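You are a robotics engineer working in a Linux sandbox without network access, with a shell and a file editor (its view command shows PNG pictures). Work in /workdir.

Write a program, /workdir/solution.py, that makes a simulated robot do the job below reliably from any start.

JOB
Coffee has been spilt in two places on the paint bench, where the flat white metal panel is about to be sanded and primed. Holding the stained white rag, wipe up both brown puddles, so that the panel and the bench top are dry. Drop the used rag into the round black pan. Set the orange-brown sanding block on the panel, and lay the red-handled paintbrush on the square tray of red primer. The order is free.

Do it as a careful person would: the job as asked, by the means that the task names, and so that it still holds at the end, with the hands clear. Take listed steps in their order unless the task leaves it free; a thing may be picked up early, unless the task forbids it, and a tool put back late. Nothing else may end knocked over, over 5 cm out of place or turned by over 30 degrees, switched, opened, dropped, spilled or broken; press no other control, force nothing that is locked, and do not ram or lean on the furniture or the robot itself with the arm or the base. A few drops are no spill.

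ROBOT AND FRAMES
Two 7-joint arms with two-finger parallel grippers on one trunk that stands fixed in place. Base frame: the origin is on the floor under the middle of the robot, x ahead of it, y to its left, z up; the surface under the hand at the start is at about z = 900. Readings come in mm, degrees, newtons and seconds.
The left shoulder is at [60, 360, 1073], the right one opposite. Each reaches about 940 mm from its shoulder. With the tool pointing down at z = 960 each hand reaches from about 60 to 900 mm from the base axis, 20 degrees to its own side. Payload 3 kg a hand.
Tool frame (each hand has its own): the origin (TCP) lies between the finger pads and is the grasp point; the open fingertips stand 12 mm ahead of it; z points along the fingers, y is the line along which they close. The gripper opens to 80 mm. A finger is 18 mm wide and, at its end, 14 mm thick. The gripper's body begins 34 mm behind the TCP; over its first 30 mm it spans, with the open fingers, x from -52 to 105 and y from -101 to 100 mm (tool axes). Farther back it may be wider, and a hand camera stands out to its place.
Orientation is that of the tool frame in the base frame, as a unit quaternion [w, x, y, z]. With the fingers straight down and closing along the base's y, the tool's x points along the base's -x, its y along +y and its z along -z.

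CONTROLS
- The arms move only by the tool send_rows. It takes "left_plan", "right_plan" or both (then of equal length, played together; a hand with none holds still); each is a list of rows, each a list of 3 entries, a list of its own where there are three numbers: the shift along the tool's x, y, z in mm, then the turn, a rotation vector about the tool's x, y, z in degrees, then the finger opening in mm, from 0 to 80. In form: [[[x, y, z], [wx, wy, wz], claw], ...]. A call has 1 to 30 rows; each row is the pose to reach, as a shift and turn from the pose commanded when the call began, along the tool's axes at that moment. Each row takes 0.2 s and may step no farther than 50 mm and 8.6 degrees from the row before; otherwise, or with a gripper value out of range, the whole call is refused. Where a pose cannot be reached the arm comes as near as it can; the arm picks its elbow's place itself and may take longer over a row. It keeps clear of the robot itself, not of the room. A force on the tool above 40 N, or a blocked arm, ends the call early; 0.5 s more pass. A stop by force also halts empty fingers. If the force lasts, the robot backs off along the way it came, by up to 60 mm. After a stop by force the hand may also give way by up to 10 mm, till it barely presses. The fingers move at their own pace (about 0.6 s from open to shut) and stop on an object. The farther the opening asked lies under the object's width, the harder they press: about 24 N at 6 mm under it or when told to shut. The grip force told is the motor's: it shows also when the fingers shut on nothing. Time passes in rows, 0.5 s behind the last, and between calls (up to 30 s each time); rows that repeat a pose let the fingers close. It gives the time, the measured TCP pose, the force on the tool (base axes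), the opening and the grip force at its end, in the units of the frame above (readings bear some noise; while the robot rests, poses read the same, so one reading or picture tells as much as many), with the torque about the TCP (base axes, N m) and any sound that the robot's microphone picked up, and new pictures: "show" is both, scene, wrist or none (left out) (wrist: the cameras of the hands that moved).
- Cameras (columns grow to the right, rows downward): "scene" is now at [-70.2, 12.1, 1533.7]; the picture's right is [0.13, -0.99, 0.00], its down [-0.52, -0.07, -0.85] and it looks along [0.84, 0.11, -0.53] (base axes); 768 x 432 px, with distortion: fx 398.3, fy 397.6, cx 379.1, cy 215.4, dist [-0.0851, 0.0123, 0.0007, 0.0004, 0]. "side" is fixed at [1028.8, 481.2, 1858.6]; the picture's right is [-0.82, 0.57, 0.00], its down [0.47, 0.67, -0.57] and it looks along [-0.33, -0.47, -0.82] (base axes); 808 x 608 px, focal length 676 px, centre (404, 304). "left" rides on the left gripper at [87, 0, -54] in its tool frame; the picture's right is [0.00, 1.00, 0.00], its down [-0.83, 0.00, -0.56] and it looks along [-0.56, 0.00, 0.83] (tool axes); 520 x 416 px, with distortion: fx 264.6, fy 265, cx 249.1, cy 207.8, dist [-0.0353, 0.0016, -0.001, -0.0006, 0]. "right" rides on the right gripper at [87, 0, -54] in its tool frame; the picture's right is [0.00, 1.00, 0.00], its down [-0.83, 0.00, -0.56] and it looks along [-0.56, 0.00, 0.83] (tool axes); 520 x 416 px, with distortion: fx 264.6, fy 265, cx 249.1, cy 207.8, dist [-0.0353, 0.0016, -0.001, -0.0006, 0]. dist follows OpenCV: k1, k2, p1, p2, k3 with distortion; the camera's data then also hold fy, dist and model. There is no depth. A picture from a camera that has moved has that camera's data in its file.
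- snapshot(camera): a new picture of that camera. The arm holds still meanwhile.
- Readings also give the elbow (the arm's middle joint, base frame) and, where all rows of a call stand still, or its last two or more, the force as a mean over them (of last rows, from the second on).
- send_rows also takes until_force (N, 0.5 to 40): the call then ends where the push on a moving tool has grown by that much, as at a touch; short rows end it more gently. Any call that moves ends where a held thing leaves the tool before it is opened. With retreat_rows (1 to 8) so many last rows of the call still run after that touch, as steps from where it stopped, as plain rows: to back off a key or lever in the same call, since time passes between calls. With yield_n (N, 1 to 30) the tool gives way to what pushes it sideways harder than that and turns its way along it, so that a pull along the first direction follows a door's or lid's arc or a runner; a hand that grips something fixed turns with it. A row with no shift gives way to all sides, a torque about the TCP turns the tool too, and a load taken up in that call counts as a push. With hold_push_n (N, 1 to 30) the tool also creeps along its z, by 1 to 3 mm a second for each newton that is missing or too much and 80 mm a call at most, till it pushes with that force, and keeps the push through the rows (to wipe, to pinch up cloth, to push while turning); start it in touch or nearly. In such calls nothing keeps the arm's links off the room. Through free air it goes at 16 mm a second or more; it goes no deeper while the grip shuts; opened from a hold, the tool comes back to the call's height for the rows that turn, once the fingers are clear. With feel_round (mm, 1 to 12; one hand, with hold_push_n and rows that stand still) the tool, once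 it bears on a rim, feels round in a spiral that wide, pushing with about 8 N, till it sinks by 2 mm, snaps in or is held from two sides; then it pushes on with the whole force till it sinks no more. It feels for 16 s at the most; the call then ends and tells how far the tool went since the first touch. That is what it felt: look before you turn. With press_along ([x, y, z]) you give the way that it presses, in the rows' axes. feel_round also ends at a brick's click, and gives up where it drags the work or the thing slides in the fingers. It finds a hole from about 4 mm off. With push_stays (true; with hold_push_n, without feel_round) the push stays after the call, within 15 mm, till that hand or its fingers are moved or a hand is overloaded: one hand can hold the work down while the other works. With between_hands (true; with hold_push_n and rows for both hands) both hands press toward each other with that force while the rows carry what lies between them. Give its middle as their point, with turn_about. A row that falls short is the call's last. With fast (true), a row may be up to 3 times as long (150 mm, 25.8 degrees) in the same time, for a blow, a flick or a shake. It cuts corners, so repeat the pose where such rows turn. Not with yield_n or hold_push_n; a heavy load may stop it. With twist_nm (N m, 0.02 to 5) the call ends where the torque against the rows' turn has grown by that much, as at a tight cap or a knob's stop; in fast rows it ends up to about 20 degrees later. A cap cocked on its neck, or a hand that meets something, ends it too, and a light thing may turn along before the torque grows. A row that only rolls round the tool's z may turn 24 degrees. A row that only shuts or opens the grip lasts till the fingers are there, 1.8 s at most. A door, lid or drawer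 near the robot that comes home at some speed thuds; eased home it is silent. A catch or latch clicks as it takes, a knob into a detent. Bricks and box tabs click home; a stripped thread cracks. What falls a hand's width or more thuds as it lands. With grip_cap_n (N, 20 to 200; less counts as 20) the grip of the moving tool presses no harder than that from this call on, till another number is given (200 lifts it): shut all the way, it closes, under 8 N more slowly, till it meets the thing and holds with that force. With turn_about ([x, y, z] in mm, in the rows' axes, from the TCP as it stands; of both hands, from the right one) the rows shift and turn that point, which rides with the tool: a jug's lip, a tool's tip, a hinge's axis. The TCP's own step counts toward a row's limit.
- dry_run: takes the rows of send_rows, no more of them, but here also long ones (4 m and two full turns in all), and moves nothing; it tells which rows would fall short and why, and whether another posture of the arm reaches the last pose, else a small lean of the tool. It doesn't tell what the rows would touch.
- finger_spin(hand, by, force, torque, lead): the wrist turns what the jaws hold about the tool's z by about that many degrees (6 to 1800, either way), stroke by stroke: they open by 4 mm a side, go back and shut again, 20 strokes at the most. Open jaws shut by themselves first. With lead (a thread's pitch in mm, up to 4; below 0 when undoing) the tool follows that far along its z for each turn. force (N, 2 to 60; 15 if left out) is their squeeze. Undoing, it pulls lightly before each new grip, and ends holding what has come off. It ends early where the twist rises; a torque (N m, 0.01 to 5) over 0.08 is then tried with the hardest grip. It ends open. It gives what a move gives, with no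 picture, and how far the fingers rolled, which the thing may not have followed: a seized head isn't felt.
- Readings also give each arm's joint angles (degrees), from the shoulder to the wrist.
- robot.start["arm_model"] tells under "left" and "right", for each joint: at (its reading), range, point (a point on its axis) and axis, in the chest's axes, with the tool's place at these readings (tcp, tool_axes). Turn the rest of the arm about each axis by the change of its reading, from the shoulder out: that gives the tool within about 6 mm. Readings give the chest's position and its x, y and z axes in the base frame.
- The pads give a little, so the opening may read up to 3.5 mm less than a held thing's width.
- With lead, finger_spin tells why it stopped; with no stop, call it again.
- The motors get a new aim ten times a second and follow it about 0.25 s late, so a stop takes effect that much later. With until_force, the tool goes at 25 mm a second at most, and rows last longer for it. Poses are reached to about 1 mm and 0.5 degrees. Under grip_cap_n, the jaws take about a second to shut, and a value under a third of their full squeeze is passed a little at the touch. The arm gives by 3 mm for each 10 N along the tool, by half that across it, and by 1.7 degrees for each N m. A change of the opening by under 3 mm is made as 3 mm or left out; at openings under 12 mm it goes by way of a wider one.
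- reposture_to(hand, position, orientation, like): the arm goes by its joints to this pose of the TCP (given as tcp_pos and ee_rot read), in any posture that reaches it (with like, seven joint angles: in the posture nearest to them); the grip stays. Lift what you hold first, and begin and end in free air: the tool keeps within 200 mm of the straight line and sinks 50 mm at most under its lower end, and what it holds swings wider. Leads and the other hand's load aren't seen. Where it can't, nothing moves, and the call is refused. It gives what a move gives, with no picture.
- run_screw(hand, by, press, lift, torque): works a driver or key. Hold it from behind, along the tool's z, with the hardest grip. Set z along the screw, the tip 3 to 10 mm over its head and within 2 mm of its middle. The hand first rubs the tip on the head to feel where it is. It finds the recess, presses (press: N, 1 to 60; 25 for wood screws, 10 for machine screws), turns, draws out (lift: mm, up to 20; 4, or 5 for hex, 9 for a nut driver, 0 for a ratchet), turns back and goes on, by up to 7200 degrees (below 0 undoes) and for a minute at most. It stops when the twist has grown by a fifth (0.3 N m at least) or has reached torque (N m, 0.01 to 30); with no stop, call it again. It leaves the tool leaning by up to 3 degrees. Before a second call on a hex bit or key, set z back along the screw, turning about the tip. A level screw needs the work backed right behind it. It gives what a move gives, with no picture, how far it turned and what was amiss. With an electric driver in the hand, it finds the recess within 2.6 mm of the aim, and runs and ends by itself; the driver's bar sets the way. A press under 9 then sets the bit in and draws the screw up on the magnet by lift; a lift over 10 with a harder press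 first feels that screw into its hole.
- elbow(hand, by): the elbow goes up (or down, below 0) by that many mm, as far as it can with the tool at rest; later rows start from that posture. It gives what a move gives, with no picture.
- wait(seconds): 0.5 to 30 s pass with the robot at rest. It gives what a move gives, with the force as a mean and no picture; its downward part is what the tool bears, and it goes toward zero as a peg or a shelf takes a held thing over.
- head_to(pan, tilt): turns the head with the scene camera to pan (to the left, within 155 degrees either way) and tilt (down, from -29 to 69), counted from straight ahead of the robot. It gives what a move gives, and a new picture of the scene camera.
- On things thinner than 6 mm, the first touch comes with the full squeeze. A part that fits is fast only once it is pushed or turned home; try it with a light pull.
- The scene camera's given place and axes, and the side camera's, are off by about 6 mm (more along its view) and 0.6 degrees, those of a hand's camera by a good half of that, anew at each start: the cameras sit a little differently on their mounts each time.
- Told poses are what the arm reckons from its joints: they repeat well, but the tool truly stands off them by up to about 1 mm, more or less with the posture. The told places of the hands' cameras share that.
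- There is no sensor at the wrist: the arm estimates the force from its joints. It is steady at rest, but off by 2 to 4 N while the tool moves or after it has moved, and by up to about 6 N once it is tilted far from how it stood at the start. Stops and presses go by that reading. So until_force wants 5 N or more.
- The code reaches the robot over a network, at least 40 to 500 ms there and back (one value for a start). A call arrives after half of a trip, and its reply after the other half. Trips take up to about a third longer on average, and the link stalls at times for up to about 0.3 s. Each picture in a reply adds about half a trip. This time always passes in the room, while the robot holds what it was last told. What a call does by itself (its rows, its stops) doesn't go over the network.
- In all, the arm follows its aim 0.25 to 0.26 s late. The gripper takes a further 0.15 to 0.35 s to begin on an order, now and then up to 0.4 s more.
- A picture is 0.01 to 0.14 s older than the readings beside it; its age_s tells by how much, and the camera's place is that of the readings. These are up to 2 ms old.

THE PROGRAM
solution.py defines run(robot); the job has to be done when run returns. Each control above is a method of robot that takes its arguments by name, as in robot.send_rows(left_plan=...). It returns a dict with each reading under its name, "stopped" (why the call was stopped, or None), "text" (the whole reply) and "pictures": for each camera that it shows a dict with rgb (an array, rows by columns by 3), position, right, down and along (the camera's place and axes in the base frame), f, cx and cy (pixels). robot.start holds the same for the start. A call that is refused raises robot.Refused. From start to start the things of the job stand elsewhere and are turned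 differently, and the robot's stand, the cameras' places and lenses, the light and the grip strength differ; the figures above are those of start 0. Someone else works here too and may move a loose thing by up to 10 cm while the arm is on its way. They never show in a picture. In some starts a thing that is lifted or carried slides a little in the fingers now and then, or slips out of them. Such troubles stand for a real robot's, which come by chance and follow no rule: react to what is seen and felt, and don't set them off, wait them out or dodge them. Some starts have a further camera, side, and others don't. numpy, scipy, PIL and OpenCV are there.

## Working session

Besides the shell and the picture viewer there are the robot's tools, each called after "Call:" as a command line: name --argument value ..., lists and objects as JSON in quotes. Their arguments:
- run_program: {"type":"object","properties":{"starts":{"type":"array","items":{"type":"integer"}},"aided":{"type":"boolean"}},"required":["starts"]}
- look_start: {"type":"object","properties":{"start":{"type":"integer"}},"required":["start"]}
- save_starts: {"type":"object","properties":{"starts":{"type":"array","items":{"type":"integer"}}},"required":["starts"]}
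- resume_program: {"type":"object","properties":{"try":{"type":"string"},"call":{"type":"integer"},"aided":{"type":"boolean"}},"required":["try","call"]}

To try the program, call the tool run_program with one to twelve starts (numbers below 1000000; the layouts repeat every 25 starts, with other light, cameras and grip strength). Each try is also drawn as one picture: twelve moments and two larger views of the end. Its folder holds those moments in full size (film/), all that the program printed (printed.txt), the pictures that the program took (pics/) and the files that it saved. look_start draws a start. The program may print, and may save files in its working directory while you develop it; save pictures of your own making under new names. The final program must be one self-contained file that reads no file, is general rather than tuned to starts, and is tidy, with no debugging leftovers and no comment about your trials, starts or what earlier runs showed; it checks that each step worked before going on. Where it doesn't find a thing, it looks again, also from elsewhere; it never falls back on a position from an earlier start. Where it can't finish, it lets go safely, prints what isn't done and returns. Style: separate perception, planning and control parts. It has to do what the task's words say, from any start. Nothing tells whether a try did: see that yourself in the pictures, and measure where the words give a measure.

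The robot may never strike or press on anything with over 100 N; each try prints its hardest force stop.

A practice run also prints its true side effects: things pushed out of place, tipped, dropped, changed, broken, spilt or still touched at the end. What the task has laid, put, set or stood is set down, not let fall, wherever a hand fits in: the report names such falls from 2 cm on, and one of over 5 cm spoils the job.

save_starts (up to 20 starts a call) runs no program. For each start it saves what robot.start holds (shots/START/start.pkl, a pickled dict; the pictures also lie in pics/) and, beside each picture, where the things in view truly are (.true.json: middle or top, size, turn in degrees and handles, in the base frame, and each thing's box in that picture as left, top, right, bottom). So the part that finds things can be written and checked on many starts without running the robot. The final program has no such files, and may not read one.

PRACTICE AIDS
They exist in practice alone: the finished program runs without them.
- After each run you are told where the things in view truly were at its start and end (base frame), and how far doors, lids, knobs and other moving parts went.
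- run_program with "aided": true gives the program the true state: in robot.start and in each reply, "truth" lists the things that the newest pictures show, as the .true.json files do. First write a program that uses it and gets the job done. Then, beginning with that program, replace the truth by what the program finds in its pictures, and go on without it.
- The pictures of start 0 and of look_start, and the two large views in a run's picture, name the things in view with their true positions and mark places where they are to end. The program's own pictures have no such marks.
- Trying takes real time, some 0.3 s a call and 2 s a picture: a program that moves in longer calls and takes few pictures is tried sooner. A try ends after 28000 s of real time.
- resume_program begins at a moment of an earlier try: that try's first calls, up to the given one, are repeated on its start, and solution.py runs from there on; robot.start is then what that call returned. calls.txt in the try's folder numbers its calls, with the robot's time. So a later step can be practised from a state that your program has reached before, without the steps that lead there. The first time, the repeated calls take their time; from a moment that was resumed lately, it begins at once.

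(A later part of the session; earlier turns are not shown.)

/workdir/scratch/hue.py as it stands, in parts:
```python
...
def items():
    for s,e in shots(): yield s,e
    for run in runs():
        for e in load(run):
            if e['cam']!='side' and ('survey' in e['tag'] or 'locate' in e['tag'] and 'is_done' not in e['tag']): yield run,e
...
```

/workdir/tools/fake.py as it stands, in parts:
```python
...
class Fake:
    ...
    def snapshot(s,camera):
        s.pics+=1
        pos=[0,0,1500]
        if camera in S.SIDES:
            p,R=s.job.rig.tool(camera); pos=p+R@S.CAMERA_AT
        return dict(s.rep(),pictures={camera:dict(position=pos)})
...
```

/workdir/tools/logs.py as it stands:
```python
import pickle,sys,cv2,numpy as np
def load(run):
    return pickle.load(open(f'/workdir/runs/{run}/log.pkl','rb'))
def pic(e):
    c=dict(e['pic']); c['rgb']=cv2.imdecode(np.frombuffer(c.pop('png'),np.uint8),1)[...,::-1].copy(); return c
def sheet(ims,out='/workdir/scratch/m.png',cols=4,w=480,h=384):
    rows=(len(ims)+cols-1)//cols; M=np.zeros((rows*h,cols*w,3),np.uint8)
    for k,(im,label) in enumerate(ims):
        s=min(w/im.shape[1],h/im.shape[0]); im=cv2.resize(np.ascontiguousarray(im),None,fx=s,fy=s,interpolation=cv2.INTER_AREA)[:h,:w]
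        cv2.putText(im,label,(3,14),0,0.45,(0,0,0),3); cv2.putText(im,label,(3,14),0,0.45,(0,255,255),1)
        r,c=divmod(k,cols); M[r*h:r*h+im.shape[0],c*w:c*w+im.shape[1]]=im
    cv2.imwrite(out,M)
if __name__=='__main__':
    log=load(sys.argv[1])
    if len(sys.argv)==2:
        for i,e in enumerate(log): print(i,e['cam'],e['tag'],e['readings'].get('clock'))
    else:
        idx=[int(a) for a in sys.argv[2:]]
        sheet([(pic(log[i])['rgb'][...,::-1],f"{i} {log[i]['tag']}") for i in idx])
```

```bash
cd /workdir; cat src/e_job.py
```

```text
# ======================================================================================
# The job
# ======================================================================================

PINCH_OPENING = 60.0
PINCH_PUSH = 15.0
HOVER = 30.0
TRIES = 4


@dataclass(frozen=True, eq=False)
class Errand:
    """A thing to be set on another."""
    shape: Shape
    onto: Shape
    grips: tuple
    least_margin: float


ERRANDS = (Errand(BRUSH, TRAY, brush_grips(), least_margin=28),
           Errand(BLOCK, PANEL, block_grips(), least_margin=45))


class Job:
    def __init__(self, robot):
        self.rig = Rig(robot)
        self.hands = [Hand(self.rig, Arm(side, robot.start)) for side in SIDES]
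        self.world = World([place[:2] for hand in self.hands for place in (hand.arm.shoulder, hand.arm.rest_pose())])
        for hand in self.hands:
            self.world.clear_way_to(hand.pose[:2])
        self.finder = Finder(self.world, [hand.arm.shoulder[:2] for hand in self.hands])
        self.cameras = {side: HandCamera() for side in SIDES}
        self.taken_from = {}
        self.rag = RAG

    # ---- Getting about ----

    def planner(self, hand):
        return Planner(hand.arm, self.world)

    def go(self, hand, goal):
        route = self.planner(hand).route(hand.pose, goal, hand.asked, hand.load)
        hand.move(route, step=35.0 if hand.load is None else 25.0)

    def park(self, hand):
        if hand.load is None and apart(hand.pose[:3], hand.arm.rest_pose()[:3]) > 20:
            self.go(hand, hand.arm.rest_pose())

    def loaded(self):
        return any(hand.load for hand in self.hands)

    def hand_for(self, places):
        """The hand that is loaded, or else the one nearest to the places; the other gets out of its way."""
        chosen = min(self.hands, key=lambda hand: (hand.load is None, max(hand.arm.span(xy) for xy in places)))
        for hand in self.hands:
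            if hand is not chosen:
                self.park(hand)
        return chosen

    # ---- Looking ----

    def view(self, picture):
        own = [OwnHand(*self.rig.tool(hand.side), hand.width, hand.arm.shoulder, hand.elbow,
                       hand.load and hand.load.thing(hand.pose)) for hand in self.hands]
        return View(picture, own)

    def hand_view(self, hand):
        picture, camera = self.rig.picture(hand.side), self.cameras[hand.side]
        if hand.width > OPEN - 2:
            camera.learn(picture)
        return self.view(camera.corrected(picture))

    def look(self, hand, target, radius, earlier=()):
        """A picture of the disc round `target`, from another place than the earlier views."""
        avoid = [view.position for view in earlier]
        self.go(hand, self.planner(hand).viewpoint(hand.pose, target, radius, hand.asked, hand.load, avoid))
        return self.hand_view(hand)

    def survey(self):
        """Views of the whole bench, with the empty hands out of the way."""
        for hand in self.hands:
            self.park(hand)
        views = [self.view(self.rig.turn_head(pan, 38)) for pan in (38, -22, 8)]
        return views + [self.hand_view(hand) for hand in self.hands]

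    def sight(self, views, shape, near=None):
        thing = self.finder.find(views, shape, near)
        if thing:
            self.world.note(thing)
        return thing

    def search(self, shapes, puddles=0):
        """Survey the bench, then look at it from nearer by as long as something is missing."""
        views, closer = self.survey(), []
        missing = [shape for shape in shapes if not self.sight(views, shape)]
        places = [thing.xy for thing in self.world.things.values() if thing.shape not in FIXTURES]
        while True:
            if puddles and PANEL in self.world:
                self.world.note_puddles(self.finder.puddles(views + closer))
            if not places or not missing and len(self.world.puddles) >= puddles:
                return missing
            place = places.pop() if closer else np.mean(places, axis=0)
            try:
                closer.append(self.look(self.hand_for([place]), at_height(place, BENCH_Z), 190, closer))
            except Trouble as trouble:
                print(trouble)
                self.recover()
                places = places[:-1]
                continue
            missing = [shape for shape in missing if not self.sight(closer[-1:], shape)]

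    def known(self, shape):
        if shape not in self.world and self.search([shape]):
            raise Trouble(f"the {shape.name} is nowhere to be seen")
        return self.world[shape]

    def locate(self, hand, shape):
        """Measure a thing from near by, looking from elsewhere if it isn't seen or has moved."""
        views = []
        for _ in range(TRIES + 1):
            last = self.known(shape)
            radius = (RAG if shape is HEAP else shape).radius + 15
            views.append(self.look(hand, at_height(last.xy, last.top), radius, views))
            thing = self.sight(views[-1:], shape, last)
            if thing and apart(thing.xy, last.xy) < 45:
                return thing
            if not thing and len(views) >= 2:
                self.world.forget(shape)
        raise Trouble(f"the {shape.name} cannot be made out")

    def still_there(self, views, thing, tolerance):
        seen = self.finder.find(views, thing.shape, thing)
        return seen is None or apart(seen.xy, thing.xy) < tolerance

    def measure_obstacles(self, hand, thing):
        """Take a close look at each tall thing that stands near enough to get in the hand's way."""
        for last in [self.world[shape] for shape in (PAN, *FIXTURES) if shape in self.world]:
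            if last.margin(thing.xy) > -170:
                middle = at_height(last.xy, (last.base + last.top) / 2)
                seen = self.finder.find([self.look(hand, middle, last.shape.radius + 40)], last.shape, last)
                if seen and (seen.shape is PAN or apart(seen.xy, last.xy) < 90):
                    self.world.note(seen)

    def hover(self, hand, shape, plan):
        """Bring the hand over the pose that `plan` gives for the thing, till a new look bears the plan out."""
        thing, steady = self.world[shape], False
        pose, outcome = plan(thing)
        for tolerance in np.linspace(0, 9, TRIES):
            self.go(hand, backed_off(pose, APPROACH))
            view = self.hand_view(hand)
            seen = self.sight([view], shape, thing)
            if steady and (not seen or apart(seen.xy, thing.xy) < tolerance):
                return pose, outcome, view
            last, thing = thing, seen or self.locate(hand, shape)
            steady = apart(thing.xy, last.xy) < 20
            pose, outcome = plan(thing)
            if travel(backed_off(pose, APPROACH), hand.pose) < 0.022:
                return pose, outcome, view
        raise Trouble(f"the {shape.name} does not stay in place")

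    def approach(self, hand, shape, plan, gap):
        """Bring the fingers within `gap` of the planned pose; if the thing seems to have moved, look anew."""
        doubted = None
        for _ in range(TRIES):
            pose, outcome, view = self.hover(hand, shape, plan)
            thing = self.world[shape]
            hand.move(backed_off(pose, 75))
            if hand.feel(backed_off(pose, gap), 8) > 4:
                raise Trouble(f"the fingers met something on their way down to the {shape.name}")
            confirmed = doubted is not None and apart(doubted.xy, thing.xy) < 20
            if confirmed or self.finder.unchanged(view, self.hand_view(hand), thing):
                return pose, outcome
            doubted = thing
            hand.move(backed_off(pose, APPROACH), step=20.0)
            self.locate(hand, shape)
        raise Trouble(f"the {shape.name} does not stay in place")

    # ---- The rag ----

    def take_rag(self, hand):
        def plan(rag):
            return self.planner(hand).pinch(hand.pose, rag, PINCH_OPENING)

        self.measure_obstacles(hand, self.world[self.rag])
        self.locate(hand, self.rag)
        hand.asked = PINCH_OPENING
        pose, load = self.approach(hand, self.rag, plan, gap=14)
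        press = hand.pressing(PINCH_PUSH + hand.land(pose))
        self.rag = HEAP
        hand.stay(3, **press)
        hand.grip(0, rows=8, **press)
        hand.follow(backed_off(hand.pose, 4), step=2.0, settle=4)
        self.lifted(hand, load)
        hand.move(backed_off(hand.pose, 30), step=10.0)
        hand.move(self.planner(hand).hoist(hand.pose, load), step=20.0)

    def lifted(self, hand, load):
        self.taken_from[hand.side] = self.world[load.shape]
        self.world.forget(load.shape)
        hand.take(load)

    def hand_with_rag(self, places):
        if not self.loaded():
            self.take_rag(self.hand_for(places + [self.known(self.rag).xy]))
        return self.hand_for(places)

    def wipe(self, hand, puddle):
        """Lay the rag on a puddle and rub it round, pressing so lightly that the panel stays put."""
        loops = wiping_loops(puddle, self.world[PANEL])
        points = at_height(np.vstack([loops[0].mean(0), loops[2][::2]]), puddle.centre[2] + 6)
        points = np.vstack([points, points[0] + [0, 0, hand.load.height]])
        low = self.planner(hand).reach(hand.pose, points, 0, hand.load, (PANEL,), tip=True)[0]
        self.go(hand, raised(low, hand.load.height))
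        idle = hand.lift_force
        hand.move(raised(low, 45), step=10.0)
        hand.feel(raised(low, 5), 7)
        hand.stay(5)
        gap = max(5.0, hand.pose[2] - low[2])
        for loop in loops:
            poses = np.tile(raised(low, gap), (len(loop) + 1, 1))
            poses[:, :2] = np.vstack([loop, loop[:1]])
            hand.move(poses, step=12.0)
            push = hand.lift_force - idle
            gap = gap + 1.5 if push > 4 else gap if push > 2.5 else max(-0.5, gap - max(2.5, gap / 2))
        hand.move(raised(low, hand.load.height + 10), step=18.0)

    def wet_spots(self, hand, puddle):
        """What is left of a puddle, as seen from near by."""
        views = []
        for _ in range(TRIES):
            views.append(self.look(hand, puddle.centre, 80, views))
            if puddle.on_panel and not self.still_there(views[-1:], self.world[PANEL], 35):
                shift = -self.world[PANEL].xy + self.locate(hand, PANEL).xy
                puddle = replace(puddle, centre=puddle.centre + at_height(shift, 0.0))
                views.append(self.look(hand, puddle.centre, 80, views))
            spots = self.finder.remains(views[-1], puddle)
            if spots is not None:
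                return spots
        raise Trouble("a puddle's place cannot be seen")

    def wipe_up(self):
        self.known(PANEL)
        hand = self.hand_with_rag([puddle.xy for puddle in self.world.puddles] + [self.known(PAN).xy])
        while self.world.puddles:
            puddle, *others = self.world.puddles
            spots = self.wet_spots(hand, puddle) or [puddle]
            puddle = replace(spots[0], radius=puddle.radius)
            self.world.note_puddles([puddle] + others)
            for _ in range(TRIES):
                self.wipe(hand, spots[0])
                spots = self.wet_spots(hand, puddle)
                if not spots:
                    break
            else:
                self.world.note_puddles(others + [puddle])
                raise Trouble("a stain does not come off")
            self.world.note_puddles(others)
        suspects = self.finder.puddles(self.survey())
        self.world.note_puddles([puddle for puddle in suspects if self.wet_spots(hand, puddle)])
        if self.world.puddles:
            raise Trouble("a puddle is left")

    def drop_rag(self, hand):
        for _ in range(TRIES):
            pan = self.locate(hand, PAN)
            heights = pan.top + np.array([5, hand.load.height + 50])
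            low, high = self.planner(hand).reach(hand.pose, at_height([pan.xy] * 2, heights), 70, hand.load, (PAN,))
            self.go(hand, high)
            if self.still_there([self.hand_view(hand)], pan, 18):
                break
        hand.move(low, step=12.0)
        hand.grip(70, rows=6)
        hand.load = None
        self.world.note(Thing(HEAP, pan.xy))
        hand.asked = OPEN
        for _ in range(2 * TRIES):
            hand.move(high, step=20.0)
            if self.shows_rag_in_pan(self.hand_view(hand)):
                break
            hand.move(raised(low, 20), step=20.0)
            hand.shake()

    def shows_rag_in_pan(self, view):
        self.sight([view], PAN, self.world[PAN])
        return self.finder.holds_rag(view, self.world[PAN])

    def rag_is_binned(self):
        pan = self.known(PAN)
        hand, views = self.hand_for([pan.xy]), []
        for _ in range(2):
            views.append(self.look(hand, at_height(pan.xy, pan.base + 20), PAN.radius + 50, views))
            if self.shows_rag_in_pan(views[-1]):
                return True
        return False

    def bin_rag(self):
        if self.loaded() or not self.rag_is_binned():
            self.drop_rag(self.hand_with_rag([self.known(PAN).xy]))
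            if not self.rag_is_binned():
                raise Trouble("the rag is not in the pan")

    # ---- The block and the brush ----

    def draw_nearer(self, hand, errand):
        """Slide a thing that is out of reach, or hemmed in, with the fingertips on its top."""
        def plan(thing):
            return self.planner(hand).slide(hand.pose, thing, self.world[errand.onto], errand.grips, OPEN)

        plan(self.world[errand.shape])
        hand.asked = 0.0
        pose, shift = self.approach(hand, errand.shape, plan, gap=14)
        press = hand.pressing(6 + hand.land(pose))
        if hand.pose[2] < pose[2] - 5:
            raise Trouble(f"the fingertips missed the {errand.shape.name}")
        hand.stay(3, **press)
        hand.follow(shifted(hand.pose, [*shift, 0]), step=8.0, **press)
        thing = self.world[errand.shape]
        self.world.note(replace(thing, xy=thing.xy + hand.pose[:2] - pose[:2]))
        hand.move(raised(hand.pose, 25), step=12.0)
        hand.asked = OPEN

    def pick_up(self, hand, errand):
        def plan(thing):
            return self.planner(hand).grasp(hand.pose, thing, self.world[errand.onto], errand.grips, OPEN)[:2]

        hand.asked = OPEN
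        self.locate(hand, errand.onto)
        self.measure_obstacles(hand, self.world[errand.shape])
        for _ in range(TRIES - 1):
            thing = self.locate(hand, errand.shape)
            if self.planner(hand).within_easy_reach(hand.pose, thing, self.world[errand.onto], errand.grips, OPEN):
                break
            self.draw_nearer(hand, errand)
        else:
            self.locate(hand, errand.shape)
        _, load = self.approach(hand, errand.shape, plan, gap=0)
        hand.grip(0, rows=5)
        if abs(hand.width - breadth(errand.shape, load.along)) > 8:
            raise Trouble(f"the grip on the {errand.shape.name} is amiss")
        self.lifted(hand, load)
        hand.move(backed_off(hand.pose, HOVER / math.cos(math.radians(load.tilt))), step=10.0)

    def set_down(self, hand, goal):
        """Lower the load till it rests, open, and draw the hand back."""
        if hand.feel(raised(goal, -6), 6) < 1 and hand.feel(raised(goal, -22), 6) < 1 and not hand.load.hangs:
            raise Trouble(f"the {hand.load.shape.name} finds nothing to rest on")
        load, pose = hand.load, hand.pose
        hand.grip(OPEN, rows=4)
        hand.load = None
        self.note_fallen(load, pose)
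        hand.move(backed_off(hand.pose, APPROACH), step=20.0)

    def check(self, errand):
        hand = self.hand_for([self.known(errand.onto).xy])
        support = self.locate(hand, errand.onto)
        if support.margin(self.locate(hand, errand.shape).xy) < errand.least_margin:
            raise Trouble(f"the {errand.shape.name} is not on the {errand.onto.name}")

    def put(self, errand):
        places = [self.known(errand.onto).xy]
        if not self.loaded():
            places.append(self.known(errand.shape).xy)
        hand = self.hand_for(places)
        if hand.load is None:
            self.pick_up(hand, errand)
        for _ in range(TRIES):
            support = self.world[errand.onto]
            goal = self.planner(hand).placing(hand.pose, hand.load, support, OPEN)
            self.go(hand, raised(goal, HOVER))
            if self.still_there([self.hand_view(hand), self.view(self.rig.picture("scene"))], support, 35):
                break
            self.locate(hand, errand.onto)
        self.set_down(hand, goal)
        self.check(errand)

    # ---- Setbacks ----

    def note_fallen(self, load, pose):
        xy, yaw, _ = load.place(pose)
        self.world.note(Thing(HEAP if load.hangs else load.shape, xy, float(yaw), self.world.floor(xy)))

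    def recover(self):
        """After a setback: note what has slipped, and get the empty hands clear of the bench."""
        for hand in self.hands:
            if hand.load is not None and not hand.holding:
                self.note_fallen(hand.load, hand.pose)
                hand.load = None
            if hand.load is None and hand.width > 5:
                hand.grip(OPEN, rows=4)
            clear = BENCH_Z + (hand.load.height + HOVER if hand.load else APPROACH)
            if hand.pose[2] < clear:
                hand.follow(backed_off(hand.pose, clear - hand.pose[2]), step=12.0)
            if hand.load is None:
                hand.asked = OPEN

    def let_go(self):
        """Put back what a hand still holds, or else set it down where the hand is."""
        for hand in self.hands:
            if hand.load is None:
                continue
            origin = self.taken_from[hand.side]
            try:
                goal = self.planner(hand).returning(hand.pose, hand.load, origin, OPEN)
                self.go(hand, raised(goal, max(HOVER, hand.load.height * hand.load.hangs)))
            except Trouble as trouble:
                print(trouble)
                goal = hand.pose
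                goal[2] = BENCH_Z + (25 if hand.load.hangs else hand.load.height)
            self.set_down(hand, goal)

    def attempt(self, step, *arguments, tries=TRIES):
        """Do a step, trying anew after each setback; tells whether it worked."""
        for _ in range(tries):
            try:
                step(*arguments)
                return True
            except Trouble as trouble:
                print("Setback:", trouble)
                try:
                    self.recover()
                except Trouble as further:
                    print("Setback:", further)
        return False

    # ---- The whole job ----

    def begin(self):
        for hand in self.hands:
            self.cameras[hand.side].learn(self.rig.robot.start["pictures"][hand.side])
            hand.move(hand.arm.rest_pose())
        self.search([PANEL, TRAY, PAN, RAG, BLOCK, BRUSH, *FIXTURES], puddles=2)

    def run_errands(self):
        """Take the errands in turns, as one thing may be in the other's way; returns those that are left."""
        left = ERRANDS
        for tries in (2, TRIES, TRIES):
            failed = []
            for errand in left:
                self.attempt(self.let_go)
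                if not self.attempt(self.put, errand, tries=tries):
                    failed.append(errand)
            self.attempt(self.let_go)
            left = [errand for errand in ERRANDS if errand in failed or not self.attempt(self.check, errand, tries=2)]
            if not left:
                break
        return left

    def work(self):
        """Do the steps; returns what is left undone."""
        self.attempt(self.begin)
        undone = []
        found = len(self.world.puddles)
        if not (self.attempt(self.wipe_up, tries=2 * TRIES) and found >= 2):
            undone.append("the puddles are not both wiped up")
        if not self.attempt(self.bin_rag):
            undone.append("the rag is not in the pan")
        undone += [f"the {errand.shape.name} is not on the {errand.onto.name}" for errand in self.run_errands()]
        for hand in self.hands:
            self.attempt(self.park, hand)
        return undone


def run(robot):
    undone = Job(robot).work()
    print("Not done: " + "; ".join(undone) if undone else "The job is done.")
```

```bash
cd /workdir; sed -n 80,137p runs/033_start239/calls.txt | tr '\n' ';'; ls runs/033_start239/pics | tr '\n' ' '; cat src/dev.py; cat src/exp10.py; cat tools/build.sh
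```

```text
80 242.6 s snapshot;81 247.9 s send_rows;82 248.3 s snapshot;83 256.0 s send_rows;84 257.9 s send_rows;85 258.2 s snapshot;86 260.2 s send_rows;87 264.0 s send_rows;88 264.4 s snapshot;89 267.2 s send_rows;90 269.3 s send_rows;91 274.6 s send_rows;92 274.9 s snapshot;93 275.5 s snapshot;94 277.9 s send_rows;95 280.3 s send_rows;96 280.7 s snapshot;97 281.3 s snapshot;98 283.7 s send_rows;99 289.1 s send_rows;100 291.8 s send_rows;101 294.0 s send_rows;102 296.5 s send_rows;103 300.6 s send_rows;104 300.9 s snapshot;105 307.5 s send_rows;106 307.9 s snapshot;107 314.9 s send_rows;108 317.6 s send_rows;109 317.9 s snapshot;110 327.1 s send_rows;111 329.5 s send_rows;112 329.9 s snapshot;113 332.2 s send_rows;114 335.7 s send_rows;115 336.0 s snapshot;116 337.6 s send_rows;117 339.4 s send_rows;118 340.9 s send_rows;119 345.6 s send_rows;120 347.4 s send_rows;121 348.9 s send_rows;122 353.8 s send_rows;123 354.1 s snapshot;124 356.9 s send_rows;125 357.3 s snapshot;126 359.2 s send_rows;127 363.1 s send_rows;128 363.5 s snapshot;129 366.0 s send_rows;130 368.1 s send_rows;131 374.2 s send_rows;132 374.6 s snapshot;133 375.1 s snapshot;134 377.9 s send_rows;135 379.9 s send_rows;136 382.2 s send_rows;137 389.1 s send_rows;000_left.json 000_left.png 000_right.json 000_right.png 000_scene.json 000_scene.png 000_side.json 000_side.png 004_scene.json 004_scene.png 005_scene.json 005_scene.png 006_scene.json 006_scene.png 007_left.json 007_left.png 008_right.json 008_right.png 011_right.json 011_right.png 013_right.json 013_right.png 016_right.json 016_right.png 020_right.json 020_right.png 034_right.json 034_right.png 036_right.json 036_right.png 039_right.json 039_right.png 059_right.json 059_right.png 063_right.json 063_right.png 081_right.json 081_right.png 082_scene.json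 082_scene.png 083_scene.json 083_scene.png 084_scene.json 084_scene.png 085_left.json 085_left.png 086_right.json 086_right.png 088_right.json 088_right.png 091_right.json 091_right.png 095_right.json 095_right.png 098_right.json 098_right.png 103_left.json 103_left.png 105_left.json 105_left.png 108_left.json 108_left.png 111_left.json 111_left.png 115_left.json 115_left.png 119_left.json 119_left.png 120_scene.json 120_scene.png 123_left.json 123_left.png 124_scene.json 124_scene.png 132_left.json 132_left.png 134_left.json 134_left.png 138_left.json 138_left.png 141_left.json 141_left.png 145_left.json 145_left.png 154_left.json 154_left.png 156_left.json 156_left.png 159_left.json 159_left.png 164_left.json 164_left.png 165_scene.json 165_scene.png 171_right.json 171_right.png 174_right.json 174_right.png 176_right.json 176_right.png 178_right.json 178_right.png 183_left.json 183_left.png 185_left.json 185_left.png 188_left.json 188_left.png 192_left.json 192_left.png 215_right.json 215_right.png 217_right.json 217_right.png 221_left.json 221_left.png 223_left.json 223_left.png 227_left.json 227_left.png 230_left.json 230_left.png 253_right.json 253_right.png 255_right.json 255_right.png 

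def hook(job):
    import pickle, sys
    rig = job.rig
    log = []
    plain = rig.call
    truths = globals().setdefault('TRUTH', {})
    truths.clear()
    last = {}

    def record(reply):
        for t in reply.get('truth', []) or []:
            truths[t['name']] = t
        frames, f = [], sys._getframe()
        while f:
            if isinstance(f.f_locals.get('self'), Job):
                shape = f.f_locals.get('shape')
                frames.append(f.f_code.co_name + (':' + shape.name if isinstance(shape, Shape) else ''))
            f = f.f_back
        tag = '/'.join(n for n in frames[::-1] if n not in ('work', 'attempt', 'hand_view', 'look'))
        for cam, pic in (reply.get('pictures') or {}).items():
            pic = dict(pic)
            if 'rgb' in pic:
                pic['png'] = cv2.imencode('.png', pic.pop('rgb')[..., ::-1])[1].tobytes()
            log.append(dict(cam=cam, tag=tag, pic=pic, truths=dict(truths), now=[t['name'] for t in reply.get('truth', []) or []],
                            readings={k: v for k, v in rig.readings.items() if k not in ('pictures', 'truth', 'text')},
                            world={n: dict(vars(t), shape=vars(t.shape)) for n, t in job.world.things.items()},
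                            loads={h.side: None if h.load is None else dict(vars(h.load), shape=vars(h.load.shape)) for h in job.hands}))
            for t in reply.get('truth', []) or []:
                c = np.array(t['centre']) if 'centre' in t else None
                held = any(h.load is not None for h in job.hands)
                if c is not None and t['name'] in last and not held and t['name'] != 'shop rag' and apart(c, last[t['name']]) > 12 and 'put' not in tag[-3:] and 'check' not in tag and not tag.endswith('bin_rag'):
                    print('  [moved]', reply.get('clock'), tag, t['name'], last[t['name']], c)
                if c is not None:
                    last[t['name']] = c

    def call(method, **arguments):
        reply = plain(method, **arguments)
        if reply.get('stopped') and 'as much as was asked' not in reply['stopped']:
            print('  [stop]', reply.get('clock'), reply['stopped'][:150])
        record(reply)
        return reply

    same = job.finder.unchanged

    def unchanged(earlier, later, thing):
        ok = same(earlier, later, thing)
        if not ok:
            print('  [changed]', thing.shape.name, rig.readings.get('clock'))
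        return ok

    job.finder.unchanged = unchanged
    rig.call = call
    record(rig.robot.start)
    job.dump = lambda: pickle.dump(log, open('log.pkl', 'wb'))


def run(robot):
    np.set_printoptions(suppress=True, precision=1)
    job = Job(robot)
    hook(job)
    globals().get('meddle', lambda job: None)(job)
    try:
        print('UNDONE', job.work(), job.rig.readings.get('clock'))
    finally:
        job.dump()


def meddle(job):
    def work():
        for hand in job.hands:
            hand.asked = OPEN
            hand.follow(backed_off(hand.pose, 60 * (hand.pose[2] < 1100)))
            hand.move(hand.arm.rest_pose())
        job.search([PANEL, TRAY, PAN, BLOCK, *FIXTURES])
        job.world.note(Thing(BRUSH, job.world[TRAY].xy, -149.0, job.world[TRAY].top))
        job.check(ERRANDS[0])
        return [errand.shape.name for errand in ERRANDS[1:] if not job.attempt(job.put, errand)]
    job.work = work
#!/bin/bash
# usage: build.sh stub|dev|final
cd /workdir
case $1 in
 stub) cat src/a_geometry.py src/b_stub.py src/c_planning.py src/d_control.py src/e_job.py src/dev.py > solution.py;;
 dev) cat src/a_geometry.py src/b_view.py src/b_find.py src/c_planning.py src/d_control.py src/e_job.py src/dev.py > solution.py;;
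 exp) cat src/a_geometry.py src/b_view.py src/b_find.py src/c_planning.py src/d_control.py src/e_job.py src/dev.py $2 > solution.py;;
 final) cat src/a_geometry.py src/b_view.py src/b_find.py src/c_planning.py src/d_control.py src/e_job.py > solution.py;;
esac
```

```bash
cd /workdir; export OMP_NUM_THREADS=1; cat tools/pics.py; cat runs/033_start239/pics/119_left.json; echo; cat runs/033_start239/pics/123_left.json; echo; python3 tools/pics.py 033_start239 103 105 108 111 115 119 120 123 124 132 188 192; ls runs/033_start239/film; sed -n 1,140p src/a_geometry.py
```

```text
"""Sheet of a run's own pictures: pics.py RUN name..."""
import sys,cv2; sys.path.insert(0,'/workdir/tools')
from logs import sheet
import glob,os
run=sys.argv[1]; fs=[]
for n in sys.argv[2:]: fs+=sorted(glob.glob(f'/workdir/runs/{run}/pics/{n}*.png'))
sheet([(cv2.imread(f),os.path.basename(f)) for f in fs][:16])
{"position": [902.9, 120.8, 1027.4], "right": [-0.0001, -1.0, 0.0008], "down": [-0.8941, 0.0005, 0.4478], "along": [-0.4478, -0.0006, -0.8941], "f": 264.6, "cx": 249.1, "cy": 207.8, "fy": 265.0, "dist": [-0.0353, 0.0016, -0.001, -0.0006, 0], "model": "radial", "age_s": 0.02}
{"position": [903.3, 120.7, 1027.0], "right": [0.0001, -1.0, 0.0009], "down": [-0.8942, 0.0004, 0.4477], "along": [-0.4477, -0.0009, -0.8942], "f": 264.6, "cx": 249.1, "cy": 207.8, "fy": 265.0, "dist": [-0.0353, 0.0016, -0.001, -0.0006, 0], "model": "radial", "age_s": 0.043}
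00_0s.png
01_12s.png
02_55s.png
03_87s.png
04_113s.png
05_176s.png
06_193s.png
07_275s.png
08_332s.png
09_398s.png
10_553s.png
11_596s.png
"""Wipe up two coffee puddles, bin the rag, and put the paintbrush and the sanding block in place.

Parts: geometry (shared), perception (pictures to things), planning (things to hand poses),
control (hand poses to robot calls) and the job (steps, checks and retries).
Lengths are in mm, angles in degrees and forces in newtons, all in the base frame.
"""
import copy
import itertools
import math
from dataclasses import dataclass, replace

import cv2
import numpy as np
from scipy import ndimage
from scipy.spatial import ConvexHull
from scipy.spatial.transform import Rotation

SIDES = ("left", "right")
BENCH_Z = 900.0
OPEN = 80.0


class Trouble(Exception):
    """A step did not go as planned."""


# ======================================================================================
# Geometry
# ======================================================================================

@dataclass(frozen=True)
class Shape:
    """An upright box or cylinder; `extras` are further boxes (length, width, z from, z to)."""
    name: str
    length: float
    width: float
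    height: float
    round: bool = False
    extras: tuple = ()

    @property
    def radius(self):
        return (self.length if self.round else math.hypot(self.length, self.width)) / 2

    def outline(self, grow=0.0):
        if self.round:
            return ring(self.length / 2 + grow, 24)
        half = np.array([self.length, self.width]) / 2 + grow
        return half * [[1, 1], [-1, 1], [-1, -1], [1, -1]]


RAG = Shape("rag", 176, 176, 4)
HEAP = Shape("rag", 110, 110, 25, round=True)
PAN = Shape("pan", 180, 180, 60, round=True)
PANEL = Shape("panel", 240, 160, 12)
TRAY = Shape("tray", 140, 120, 16)
BLOCK = Shape("sanding block", 110, 62, 30)
BRUSH = Shape("paintbrush", 220, 51, 17)
CAN = Shape("paint can", 90, 90, 100, round=True, extras=((100, 100, 0, 108),))
MIXER = Shape("paint mixer", 232, 232, 260, extras=((288, 160, 25, 88), (160, 288, 25, 88), (248, 248, 0, 310)))
FIXTURES = (MIXER, CAN)
LOW_THINGS = (PANEL, TRAY)

# The brush seen from above, as (place on its axis, half width).
HANDLE_PROFILE = ((-110, 5), (-100, 12), (-85, 15.5), (-65, 14.5), (-45, 11.5), (-30, 10),
                  (-20, 12.5), (-5, 19), (11, 23))
BRISTLE_PROFILE = ((50, 24), (108, 25))


def breadth(shape, along):
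    """How wide a shape is at that place on its long axis."""
    return 2 * np.interp(along, *np.transpose(HANDLE_PROFILE + BRISTLE_PROFILE)) if shape is BRUSH else shape.width


@dataclass(frozen=True)
class Thing:
    """A shape at a place: the middle of its underside and the heading of its long axis."""
    shape: Shape
    xy: np.ndarray
    yaw: float = 0.0
    base: float = BENCH_Z

    @property
    def top(self):
        return self.base + self.shape.height

    def to_world(self, local):
        return self.xy + turned(local, self.yaw)

    def to_local(self, xy):
        return turned(np.asarray(xy) - self.xy, -self.yaw)

    def outline(self, grow=0.0):
        return self.to_world(self.shape.outline(grow))

    def corners(self, grow=0.0):
        outline = self.outline(grow)
        return np.vstack([at_height(outline, self.base - grow), at_height(outline, self.top + grow)])

    def distance(self, points):
        """Signed distance from points (..., 3) to the thing."""
        return solid_distance(self.shape, self.to_local(points[..., :2]), points[..., 2] - self.base)

    def margin(self, xy):
        """How far points (..., 2) lie inside the footprint."""
        return -flat_distance(self.to_local(xy), self.shape.length, self.shape.width, self.shape.round)


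@dataclass(frozen=True)
class Puddle:
    centre: np.ndarray
    radius: float

    @property
    def xy(self):
        return self.centre[:2]

    @property
    def on_panel(self):
        return self.centre[2] > BENCH_Z


def flat_distance(xy, length, width, is_round):
    if is_round:
        return np.linalg.norm(xy, axis=-1) - length / 2
    dx, dy = np.abs(xy[..., 0]) - length / 2, np.abs(xy[..., 1]) - width / 2
    return np.hypot(np.maximum(dx, 0), np.maximum(dy, 0)) + np.minimum(np.maximum(dx, dy), 0)


def solid_distance(shape, xy, z):
    nearest = np.inf
    for length, width, low, high in ((shape.length, shape.width, 0, shape.height),) + shape.extras:
        flat, upright = flat_distance(xy, length, width, shape.round), np.maximum(z - high, low - z)
        outside = np.hypot(np.maximum(flat, 0), np.maximum(upright, 0))
        nearest = np.minimum(nearest, outside + np.minimum(np.maximum(flat, upright), 0))
    return nearest


def heading(degrees):
    angle = np.radians(degrees)
```

View /workdir/scratch/m.png

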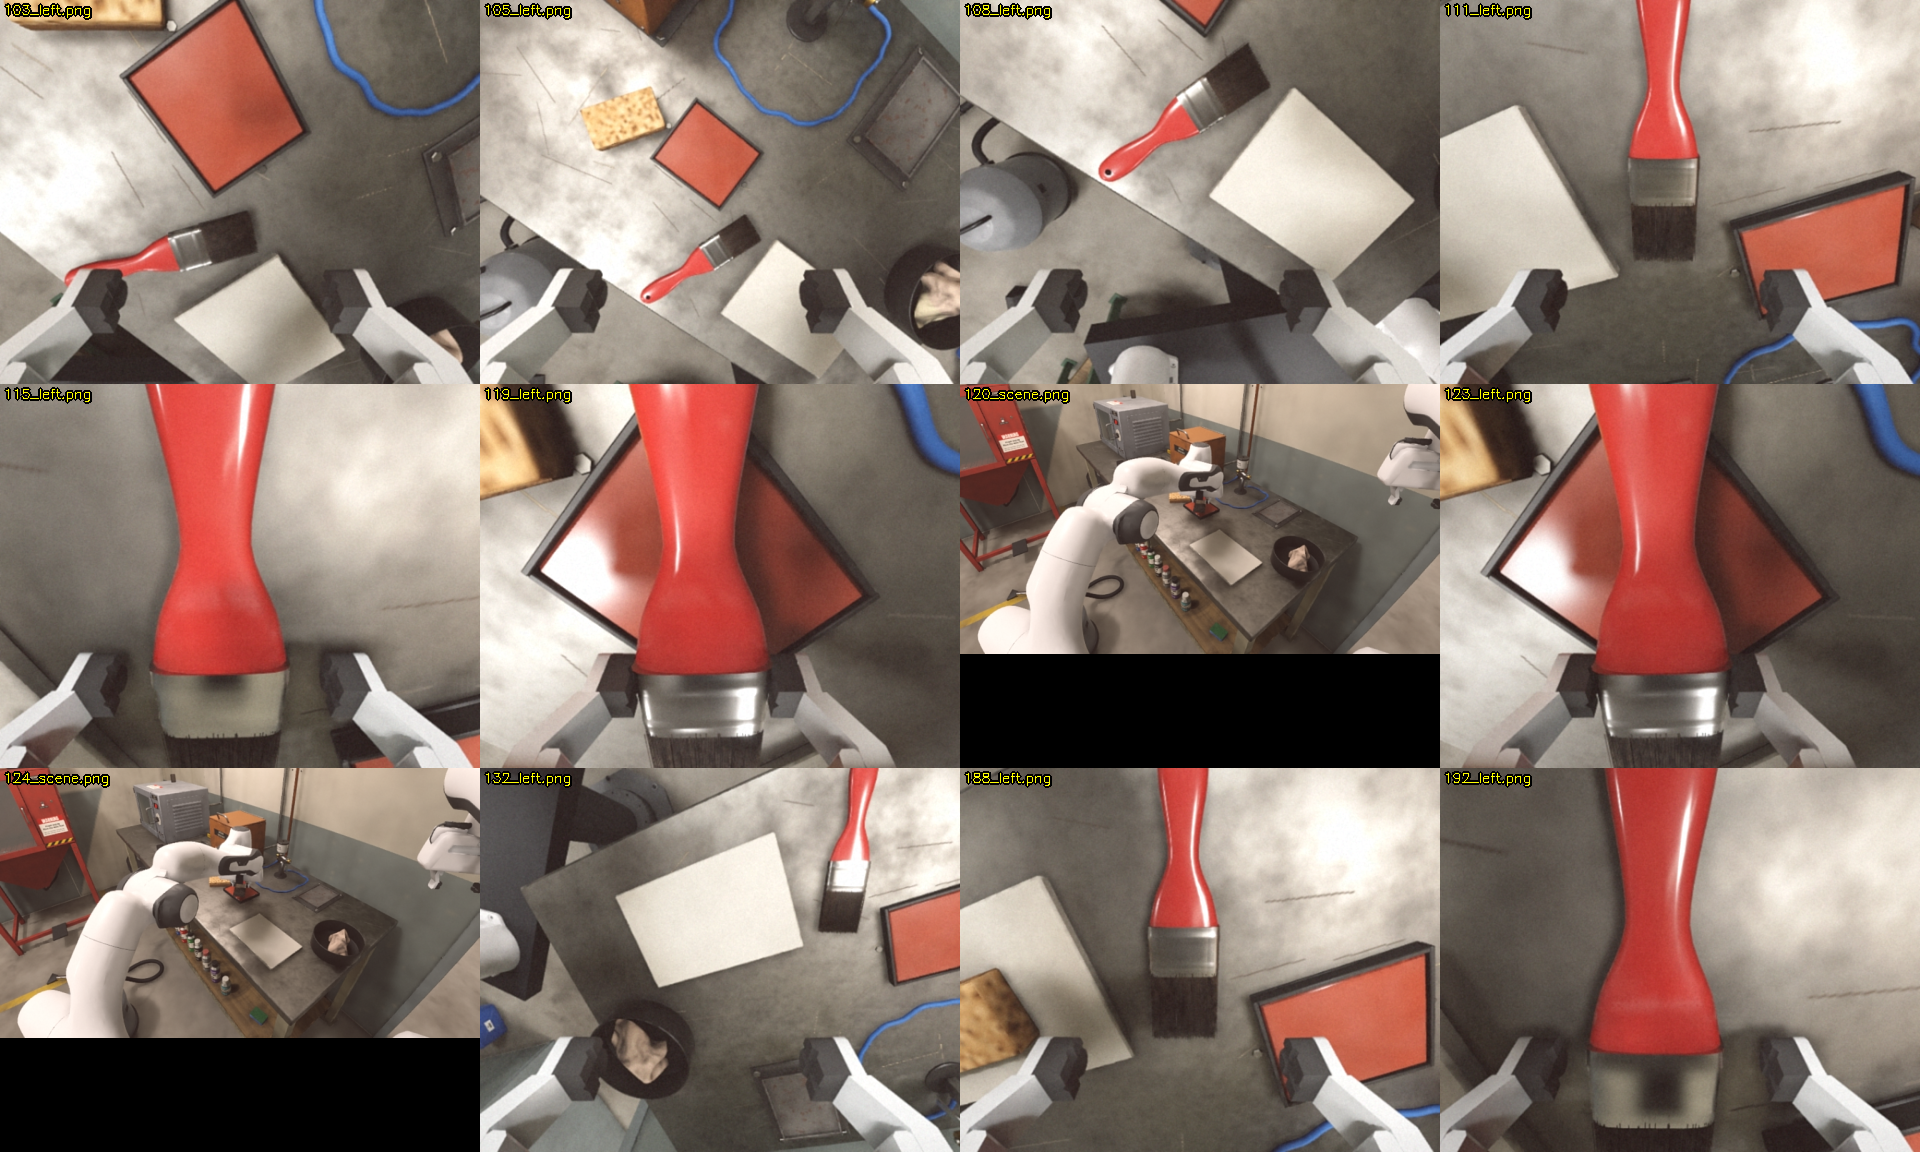

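```bash
cd /workdir; sed -n 140,330p src/a_geometry.py; grep -n "def find" -A48 src/b_find.py | head -150
```

```text
    angle = np.radians(degrees)
    return np.stack([np.cos(angle), np.sin(angle)], -1)


def bearing(xy):
    return np.degrees(np.arctan2(xy[..., 1], xy[..., 0]))


def turned(xy, degrees):
    xy, angle = np.asarray(xy, float), np.radians(degrees)
    cos, sin = np.cos(angle), np.sin(angle)
    return np.stack([cos * xy[..., 0] - sin * xy[..., 1], sin * xy[..., 0] + cos * xy[..., 1]], -1)


def wrapped(degrees, period=360.0):
    return (degrees + period / 2) % period - period / 2


def ring(radius, count):
    return radius * heading(np.arange(count) * 360.0 / count)


def unit(vectors):
    return vectors / np.maximum(np.linalg.norm(vectors, axis=-1, keepdims=True), 1e-9)


def apart(a, b):
    return float(np.linalg.norm(np.asarray(a) - b))


def at_height(xy, z):
    xy = np.asarray(xy, float)
    return np.concatenate([xy, np.broadcast_to(z, xy.shape[:-1])[..., None]], -1)


def combinations(*choices):
    """Every combination of the choices, as one array per choice."""
    return [grid.ravel().astype(float) for grid in np.meshgrid(*choices, indexing="ij")]


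def lattice(x_range, y_range, columns, rows):
    return np.column_stack(combinations(np.linspace(*x_range, columns), np.linspace(*y_range, rows)))


def rim_of(corners, spacing):
    """Points along a counter-clockwise polygon, and their outward normals."""
    points, normals = [], []
    for a, b in zip(corners, np.roll(corners, -1, 0)):
        count = max(1, round(apart(a, b) / spacing))
        points.extend(a + np.outer(np.arange(0.5, count) / count, b - a))
        normals.extend([turned(unit(b - a), -90)] * count)
    return np.array(points), np.array(normals)


# A hand pose is [x, y, z, yaw, lean x, lean y]: the tool points down, is turned by yaw (not
# wrapped, so that it follows the last joint), and then leans its fingers toward (lean x, lean y).
TOOL_DOWN = np.diag([-1.0, 1.0, -1.0])


def make_poses(position, yaw, lean):
    return np.column_stack([position, yaw, lean])


def tool_axes(poses):
    """Rotation matrices (..., 3, 3) of hand poses (..., 6)."""
    flat = np.asarray(poses, float).reshape(-1, 6)
    zero = np.zeros(len(flat))
    lean = Rotation.from_rotvec(np.column_stack([flat[:, 5], -flat[:, 4], zero]), degrees=True)
    turn = Rotation.from_rotvec(np.column_stack([zero, zero, flat[:, 3]]), degrees=True)
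    return ((lean * turn).as_matrix() @ TOOL_DOWN).reshape(np.shape(poses)[:-1] + (3, 3))


def pose_from_axes(position, axes):
    fingers = axes[:, 2]
    lean = unit(fingers[:2]) * math.degrees(math.acos(np.clip(-fingers[2], -1, 1)))
    level = TOOL_DOWN @ tool_axes([0, 0, 0, 0, *lean]).T @ axes @ TOOL_DOWN
    return np.array([*position, bearing(level[:2, 0]), *lean])


def shifted(poses, offset):
    moved = np.array(poses, float)
    moved[..., :3] += offset
    return moved


def raised(poses, height):
    return shifted(poses, [0, 0, height])


def backed_off(poses, distance):
    return shifted(poses, -distance * tool_axes(poses)[..., 2])


# The hand as boxes in its tool frame: (x range, y range, z range).
HAND_BOXES = (((-21, 21), (-101, 101), (-108, -34)),
              ((74, 110), (-16, 16), (-82, -47)),
              ((21, 80), (-6, 6), (-100, -68)),
              ((-52, -30), (-18, 18), (-84, -44)))
CAMERA_AT = np.array([87.0, 0.0, -54.0])
CAMERA_AXES = np.array([[0, 1, 0], [-0.826, 0, -0.563], [-0.563, 0, 0.826]])


def finger_boxes(opening):
    inner = opening / 2
    return [((-9, 9), (sign * (inner + near), sign * (inner + far)), depth)
            for sign in (-1, 1) for near, far, depth in ((0, 14, (-8, 12)), (7, 27, (-34, -8)))]


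def box_points(box, spacing=math.inf):
    """Points along the edges of a box."""
    axes = [np.linspace(low, high, max(1, math.ceil(abs(high - low) / spacing)) + 1) for low, high in box]
    points = np.array(list(itertools.product(*axes)))
    on_face = sum(np.isin(points[:, i], box[i]).astype(int) for i in range(3))
    return points[on_face >= 2]


def finger_points(opening):
    return np.vstack([box_points(box) for box in finger_boxes(opening)])


def placed(points, poses, axes):
    """Points (k, 3) of the tool frame in the base frame, for each of n poses."""
    return poses[:, None, :3] + np.einsum("nij,kj->nki", axes, points)


def tip_drop(poses, opening):
    """How far the lowest corner of the fingers lies under the tool's origin."""
    return -(tool_axes(poses)[..., 2, :] @ finger_points(opening).T).min(-1)


@dataclass(frozen=True)
class Load:
    """What a hand holds: its shape, and where the tool sits on it."""
    shape: Shape
    height: float
    along: float = 0.0
    tilt: float = 0.0
    flip: float = 0.0
    hangs: bool = False

    def place(self, poses):
        """Middle, heading and underside of the load for hand poses (..., 6)."""
        yaw = poses[..., 3] - self.flip
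        return poses[..., :2] - self.along * heading(yaw), yaw, poses[..., 2] - self.height

    def thing(self, pose):
        xy, yaw, base = self.place(pose)
        return Thing(self.shape, xy, float(yaw), float(base))


def holding_poses(xy, yaw, base, height, along, tilt, flip):
    """Hand poses that hold a level thing `along` its long axis, tilted about the closing line."""
    yaw, base, height, along, tilt, flip = np.broadcast_arrays(
        np.atleast_1d(yaw), base, height, along, tilt, flip)
    axis = heading(yaw)
    return make_poses(at_height(xy + along[:, None] * axis, base + height), yaw + flip, tilt[:, None] * axis)

266:    def find(self, views, shape, near=None):
267-        """The thing as most views agree on it, from the sharpest of them; `near` is where it was last."""
268-        fits_in = self._heaps if shape is HEAP else self._fits
269-        fits = [fit for view in views for fit in fits_in(view, shape, near) if self._surety(fit) > 0]
270-        if not fits:
271-            return None
272-
273-        def agreeing(fit):
274-            return [other for other in fits if apart(other.thing.xy, fit.thing.xy) < 70]
275-
276-        winners = max(map(agreeing, fits), key=lambda group: sum(self._surety(fit) ** 2 for fit in group))
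277-        return max(winners, key=lambda fit: self._surety(fit) ** 2 / fit.grain).thing
278-
279-    def _surety(self, fit):
280-        shape = fit.thing.shape
281-        if shape in FIXTURES and self.world.things:
282-            beyond = apart(fit.thing.xy, self.world.middle()) - self.BENCH_SPAN
283-        else:
284-            beyond = np.linalg.norm(self.shoulders - fit.thing.xy, axis=1).min() - self.REACH
285-        enough = ENOUGH_FOLDS if shape is HEAP else LOOKS[shape].enough
286-        return fit.score - enough - max(0, beyond) / 500
287-
288-    def _fits(self, view, shape, near):
289-        """At most one fit for each place; where the thing was last, it is given the benefit of the doubt."""
290-        view = self._without_mimics(view, shape)
291-        fitter = Fitter(view, shape, near.base if near else BENCH_Z)
292-        fits = fitter.candidates(*((near.xy, 120 + shape.radius) if near else self.WORK_AREA))
293-        if near:
294-            stayed = fitter.adjust(near)
295-            fits = [max([stayed] + [fit for fit in fits if fit.score > stayed.score + 0.08], key=lambda fit: fit.score)]
296-        distinct = []
297-        for fit in sorted(fits, key=lambda fit: -fit.score):
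298-            if all(apart(fit.thing.xy, other.thing.xy) > 70 for other in distinct):
299-                distinct.append(self._settled(view, fit))
300-        return distinct
301-
302-    def _settled(self, view, fit):
303-        """The fit at the height of what lies under it."""
304-        thing = fit.thing
305-        base = self.world.floor(thing.xy) if thing.shape in (RAG, BLOCK, BRUSH) else BENCH_Z
306-        return fit if base == thing.base else Fitter(view, thing.shape, base).adjust(thing)
307-
308-    def _as_seen(self, view, shapes):
309-        """The known things of these shapes, each where this view shows it."""
310-        things = [self.world[shape] for shape in shapes if shape in self.world]
311-        fits = [Fitter(view, thing.shape, thing.base).adjust(thing) for thing in things]
312-        return [fit.thing if fit.score > LOOKS[thing.shape].enough else thing for thing, fit in zip(things, fits)]
313-
314-    def _without_mimics(self, view, shape):
```

```bash
cd /workdir; cat > src/exp11.py <<'EOF'


def run(robot):
    import pickle
    np.set_printoptions(suppress=True, precision=1)
    start = dict(robot.start)
    print({k: v for k, v in start.items() if k not in ('pictures', 'arm_model', 'truth')})
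    out = dict(start=start, pics=[robot.snapshot(camera=c) for c in ('left', 'scene')])
    pickle.dump(out, open('state.pkl', 'wb'))
EOF
tools/build.sh exp src/exp11.py
```

```text
(no output)
```

Call:
resume_program --try "033_start239" --call 91

```text
start 239: the program ran to its end; ended at 276 s after 2 calls; force stops 0; side effects: paint brush is still touched; picture: runs/034_start239/film.png
truly, at the start (base frame, mm): shop rag middle [721.0, -369.0, 901.0], its own corners [[698.0, -246.0, 901.0], [599.0, -391.0, 901.0], [743.0, -487.0, 903.0], [843.0, -349.0, 901.0]], 100% lying open; oil drain pan middle [537.0, -269.0, 930.0], turned 45.0 degrees; sanding block middle [912.0, 240.0, 915.0], turned -78.0 degrees; trailer door patch middle [544.0, -7.0, 906.0], turned -135.0 degrees; paint brush middle [668.0, 158.0, 908.0], turned -65.0 degrees; primer tray middle [841.0, 120.0, 908.0], turned 45.0 degrees
truly, at the end (base frame, mm): shop rag middle [534.0, -279.0, 924.0], its own corners [[484.0, -280.0, 905.0], [546.0, -316.0, 905.0], [550.0, -300.0, 906.0], [470.0, -248.0, 905.0]], 29% lying open; oil drain pan middle [537.0, -269.0, 930.0], turned 45.0 degrees; sanding block middle [912.0, 240.0, 915.0], turned -78.0 degrees; trailer door patch middle [544.0, -7.0, 906.0], turned -135.0 degrees; paint brush middle [848.0, 121.0, 955.0], turned -179.0 degrees; primer tray middle [841.0, 120.0, 908.0], turned 45.0 degrees; spray gun hose middle [1007.0, -62.0, 906.0]; spray gun trigger middle [1019.0, -99.0, 964.0], turned to -0.0 degrees (shut 0.0, open 22.0); spray gun middle [1040.0, -78.0, 999.0], turned -135.0 degrees; paint mixer lid middle [1193.0, 192.0, 1157.0], turned to -0.0 degrees (shut 0.0, open 100.0)
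truly, parts that move: spray gun trigger turns from 0 (shut) to 22 (open) degrees: -0 at the start, -0 to -0 on the way, -0 at the end; paint mixer lid turns from 0 (shut) to 100 (open) degrees: -0 at the start, -0 to -0 on the way, -0 at the end; paint mixer timer dial turns from 0 (shut) to 180 (open) degrees: 0 at the start, 0 to 0 on the way, 0 at the end
{'stopped': None, 'text': "clock: 274.6\nleft_tcp_pos: [823.8, 120.6, 962.3]\nleft_ee_rot: [0.0, 0.998, 0.0, 0.066]\nleft_ft_force: [0.4, 0.9, -2.2]\nleft_mean force: [1.1, 0.5, -1.23]\nleft_wrist_torque: [-0.18, -0.08, -0.21]\nleft_gripper_width: 50.2\nleft_finger_force: 42.0\nleft_joint angles: [16.2, 51.1, 2.9, 58.5, -5.2, 63.4, -160.1]\nleft_elbow: [345.0, 273.2, 1207.1]\nright_tcp_pos: [360.9, -389.1, 1302.5]\nright_ee_rot: [-0.003, 0.001, 1.0, 0.0]\nright_ft_force: [3.1, 2.0, 0.4]\nright_mean force: [2.91, 2.06, 0.48]\nright_wrist_torque: [-0.08, 0.51, -0.05]\nright_gripper_width: 80.2\nright_finger_force: 0.1\nright_joint angles: [-29.0, -43.6, 13.2, 121.7, 9.2, 101.2, -17.5]\nright_elbow: [-69.9, -265.9, 1356.9]\nleft joints allow a turn about the tool's z of: [50.0, -290.0]\nchest position: [0.2, 0.1, 1072.8]\nchest axes: [[1.0, 0.0, -0.0001], [0.0, 1.0, 0.0], [0.0001, 0.0, 1.0]]\nhead pan, tilt: [8.0, 37.9]", 'clock': 274.6, 'left_tcp_pos': [823.8, 120.6, 962.3], 'left_ee_rot': [0.0, 0.998, 0.0, 0.066], 'left_ft_force': [0.4, 0.9, -2.2], 'left_mean force': [1.1, 0.5, -1.23], 'left_wrist_torque': [-0.18, -0.08, -0.21], 'left_gripper_width': 50.2, 'left_finger_force': 42.0, 'left_joint angles': [16.2, 51.1, 2.9, 58.5, -5.2, 63.4, -160.1], 'left_elbow': [345.0, 273.2, 1207.1], 'right_tcp_pos': [360.9, -389.1, 1302.5], 'right_ee_rot': [-0.003, 0.001, 1.0, 0.0], 'right_ft_force': [3.1, 2.0, 0.4], 'right_mean force':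 [2.91, 2.06, 0.48], 'right_wrist_torque': [-0.08, 0.51, -0.05], 'right_gripper_width': 80.2, 'right_finger_force': 0.1, 'right_joint angles': [-29.0, -43.6, 13.2, 121.7, 9.2, 101.2, -17.5], 'right_elbow': [-69.9, -265.9, 1356.9], "left joints allow a turn about the tool's z of": [50.0, -290.0], 'chest position': [0.2, 0.1, 1072.8], 'chest axes': [[1.0, 0.0, -0.0001], [0.0, 1.0, 0.0], [0.0001, 0.0, 1.0]], 'head pan, tilt': [8.0, 37.9]}
```

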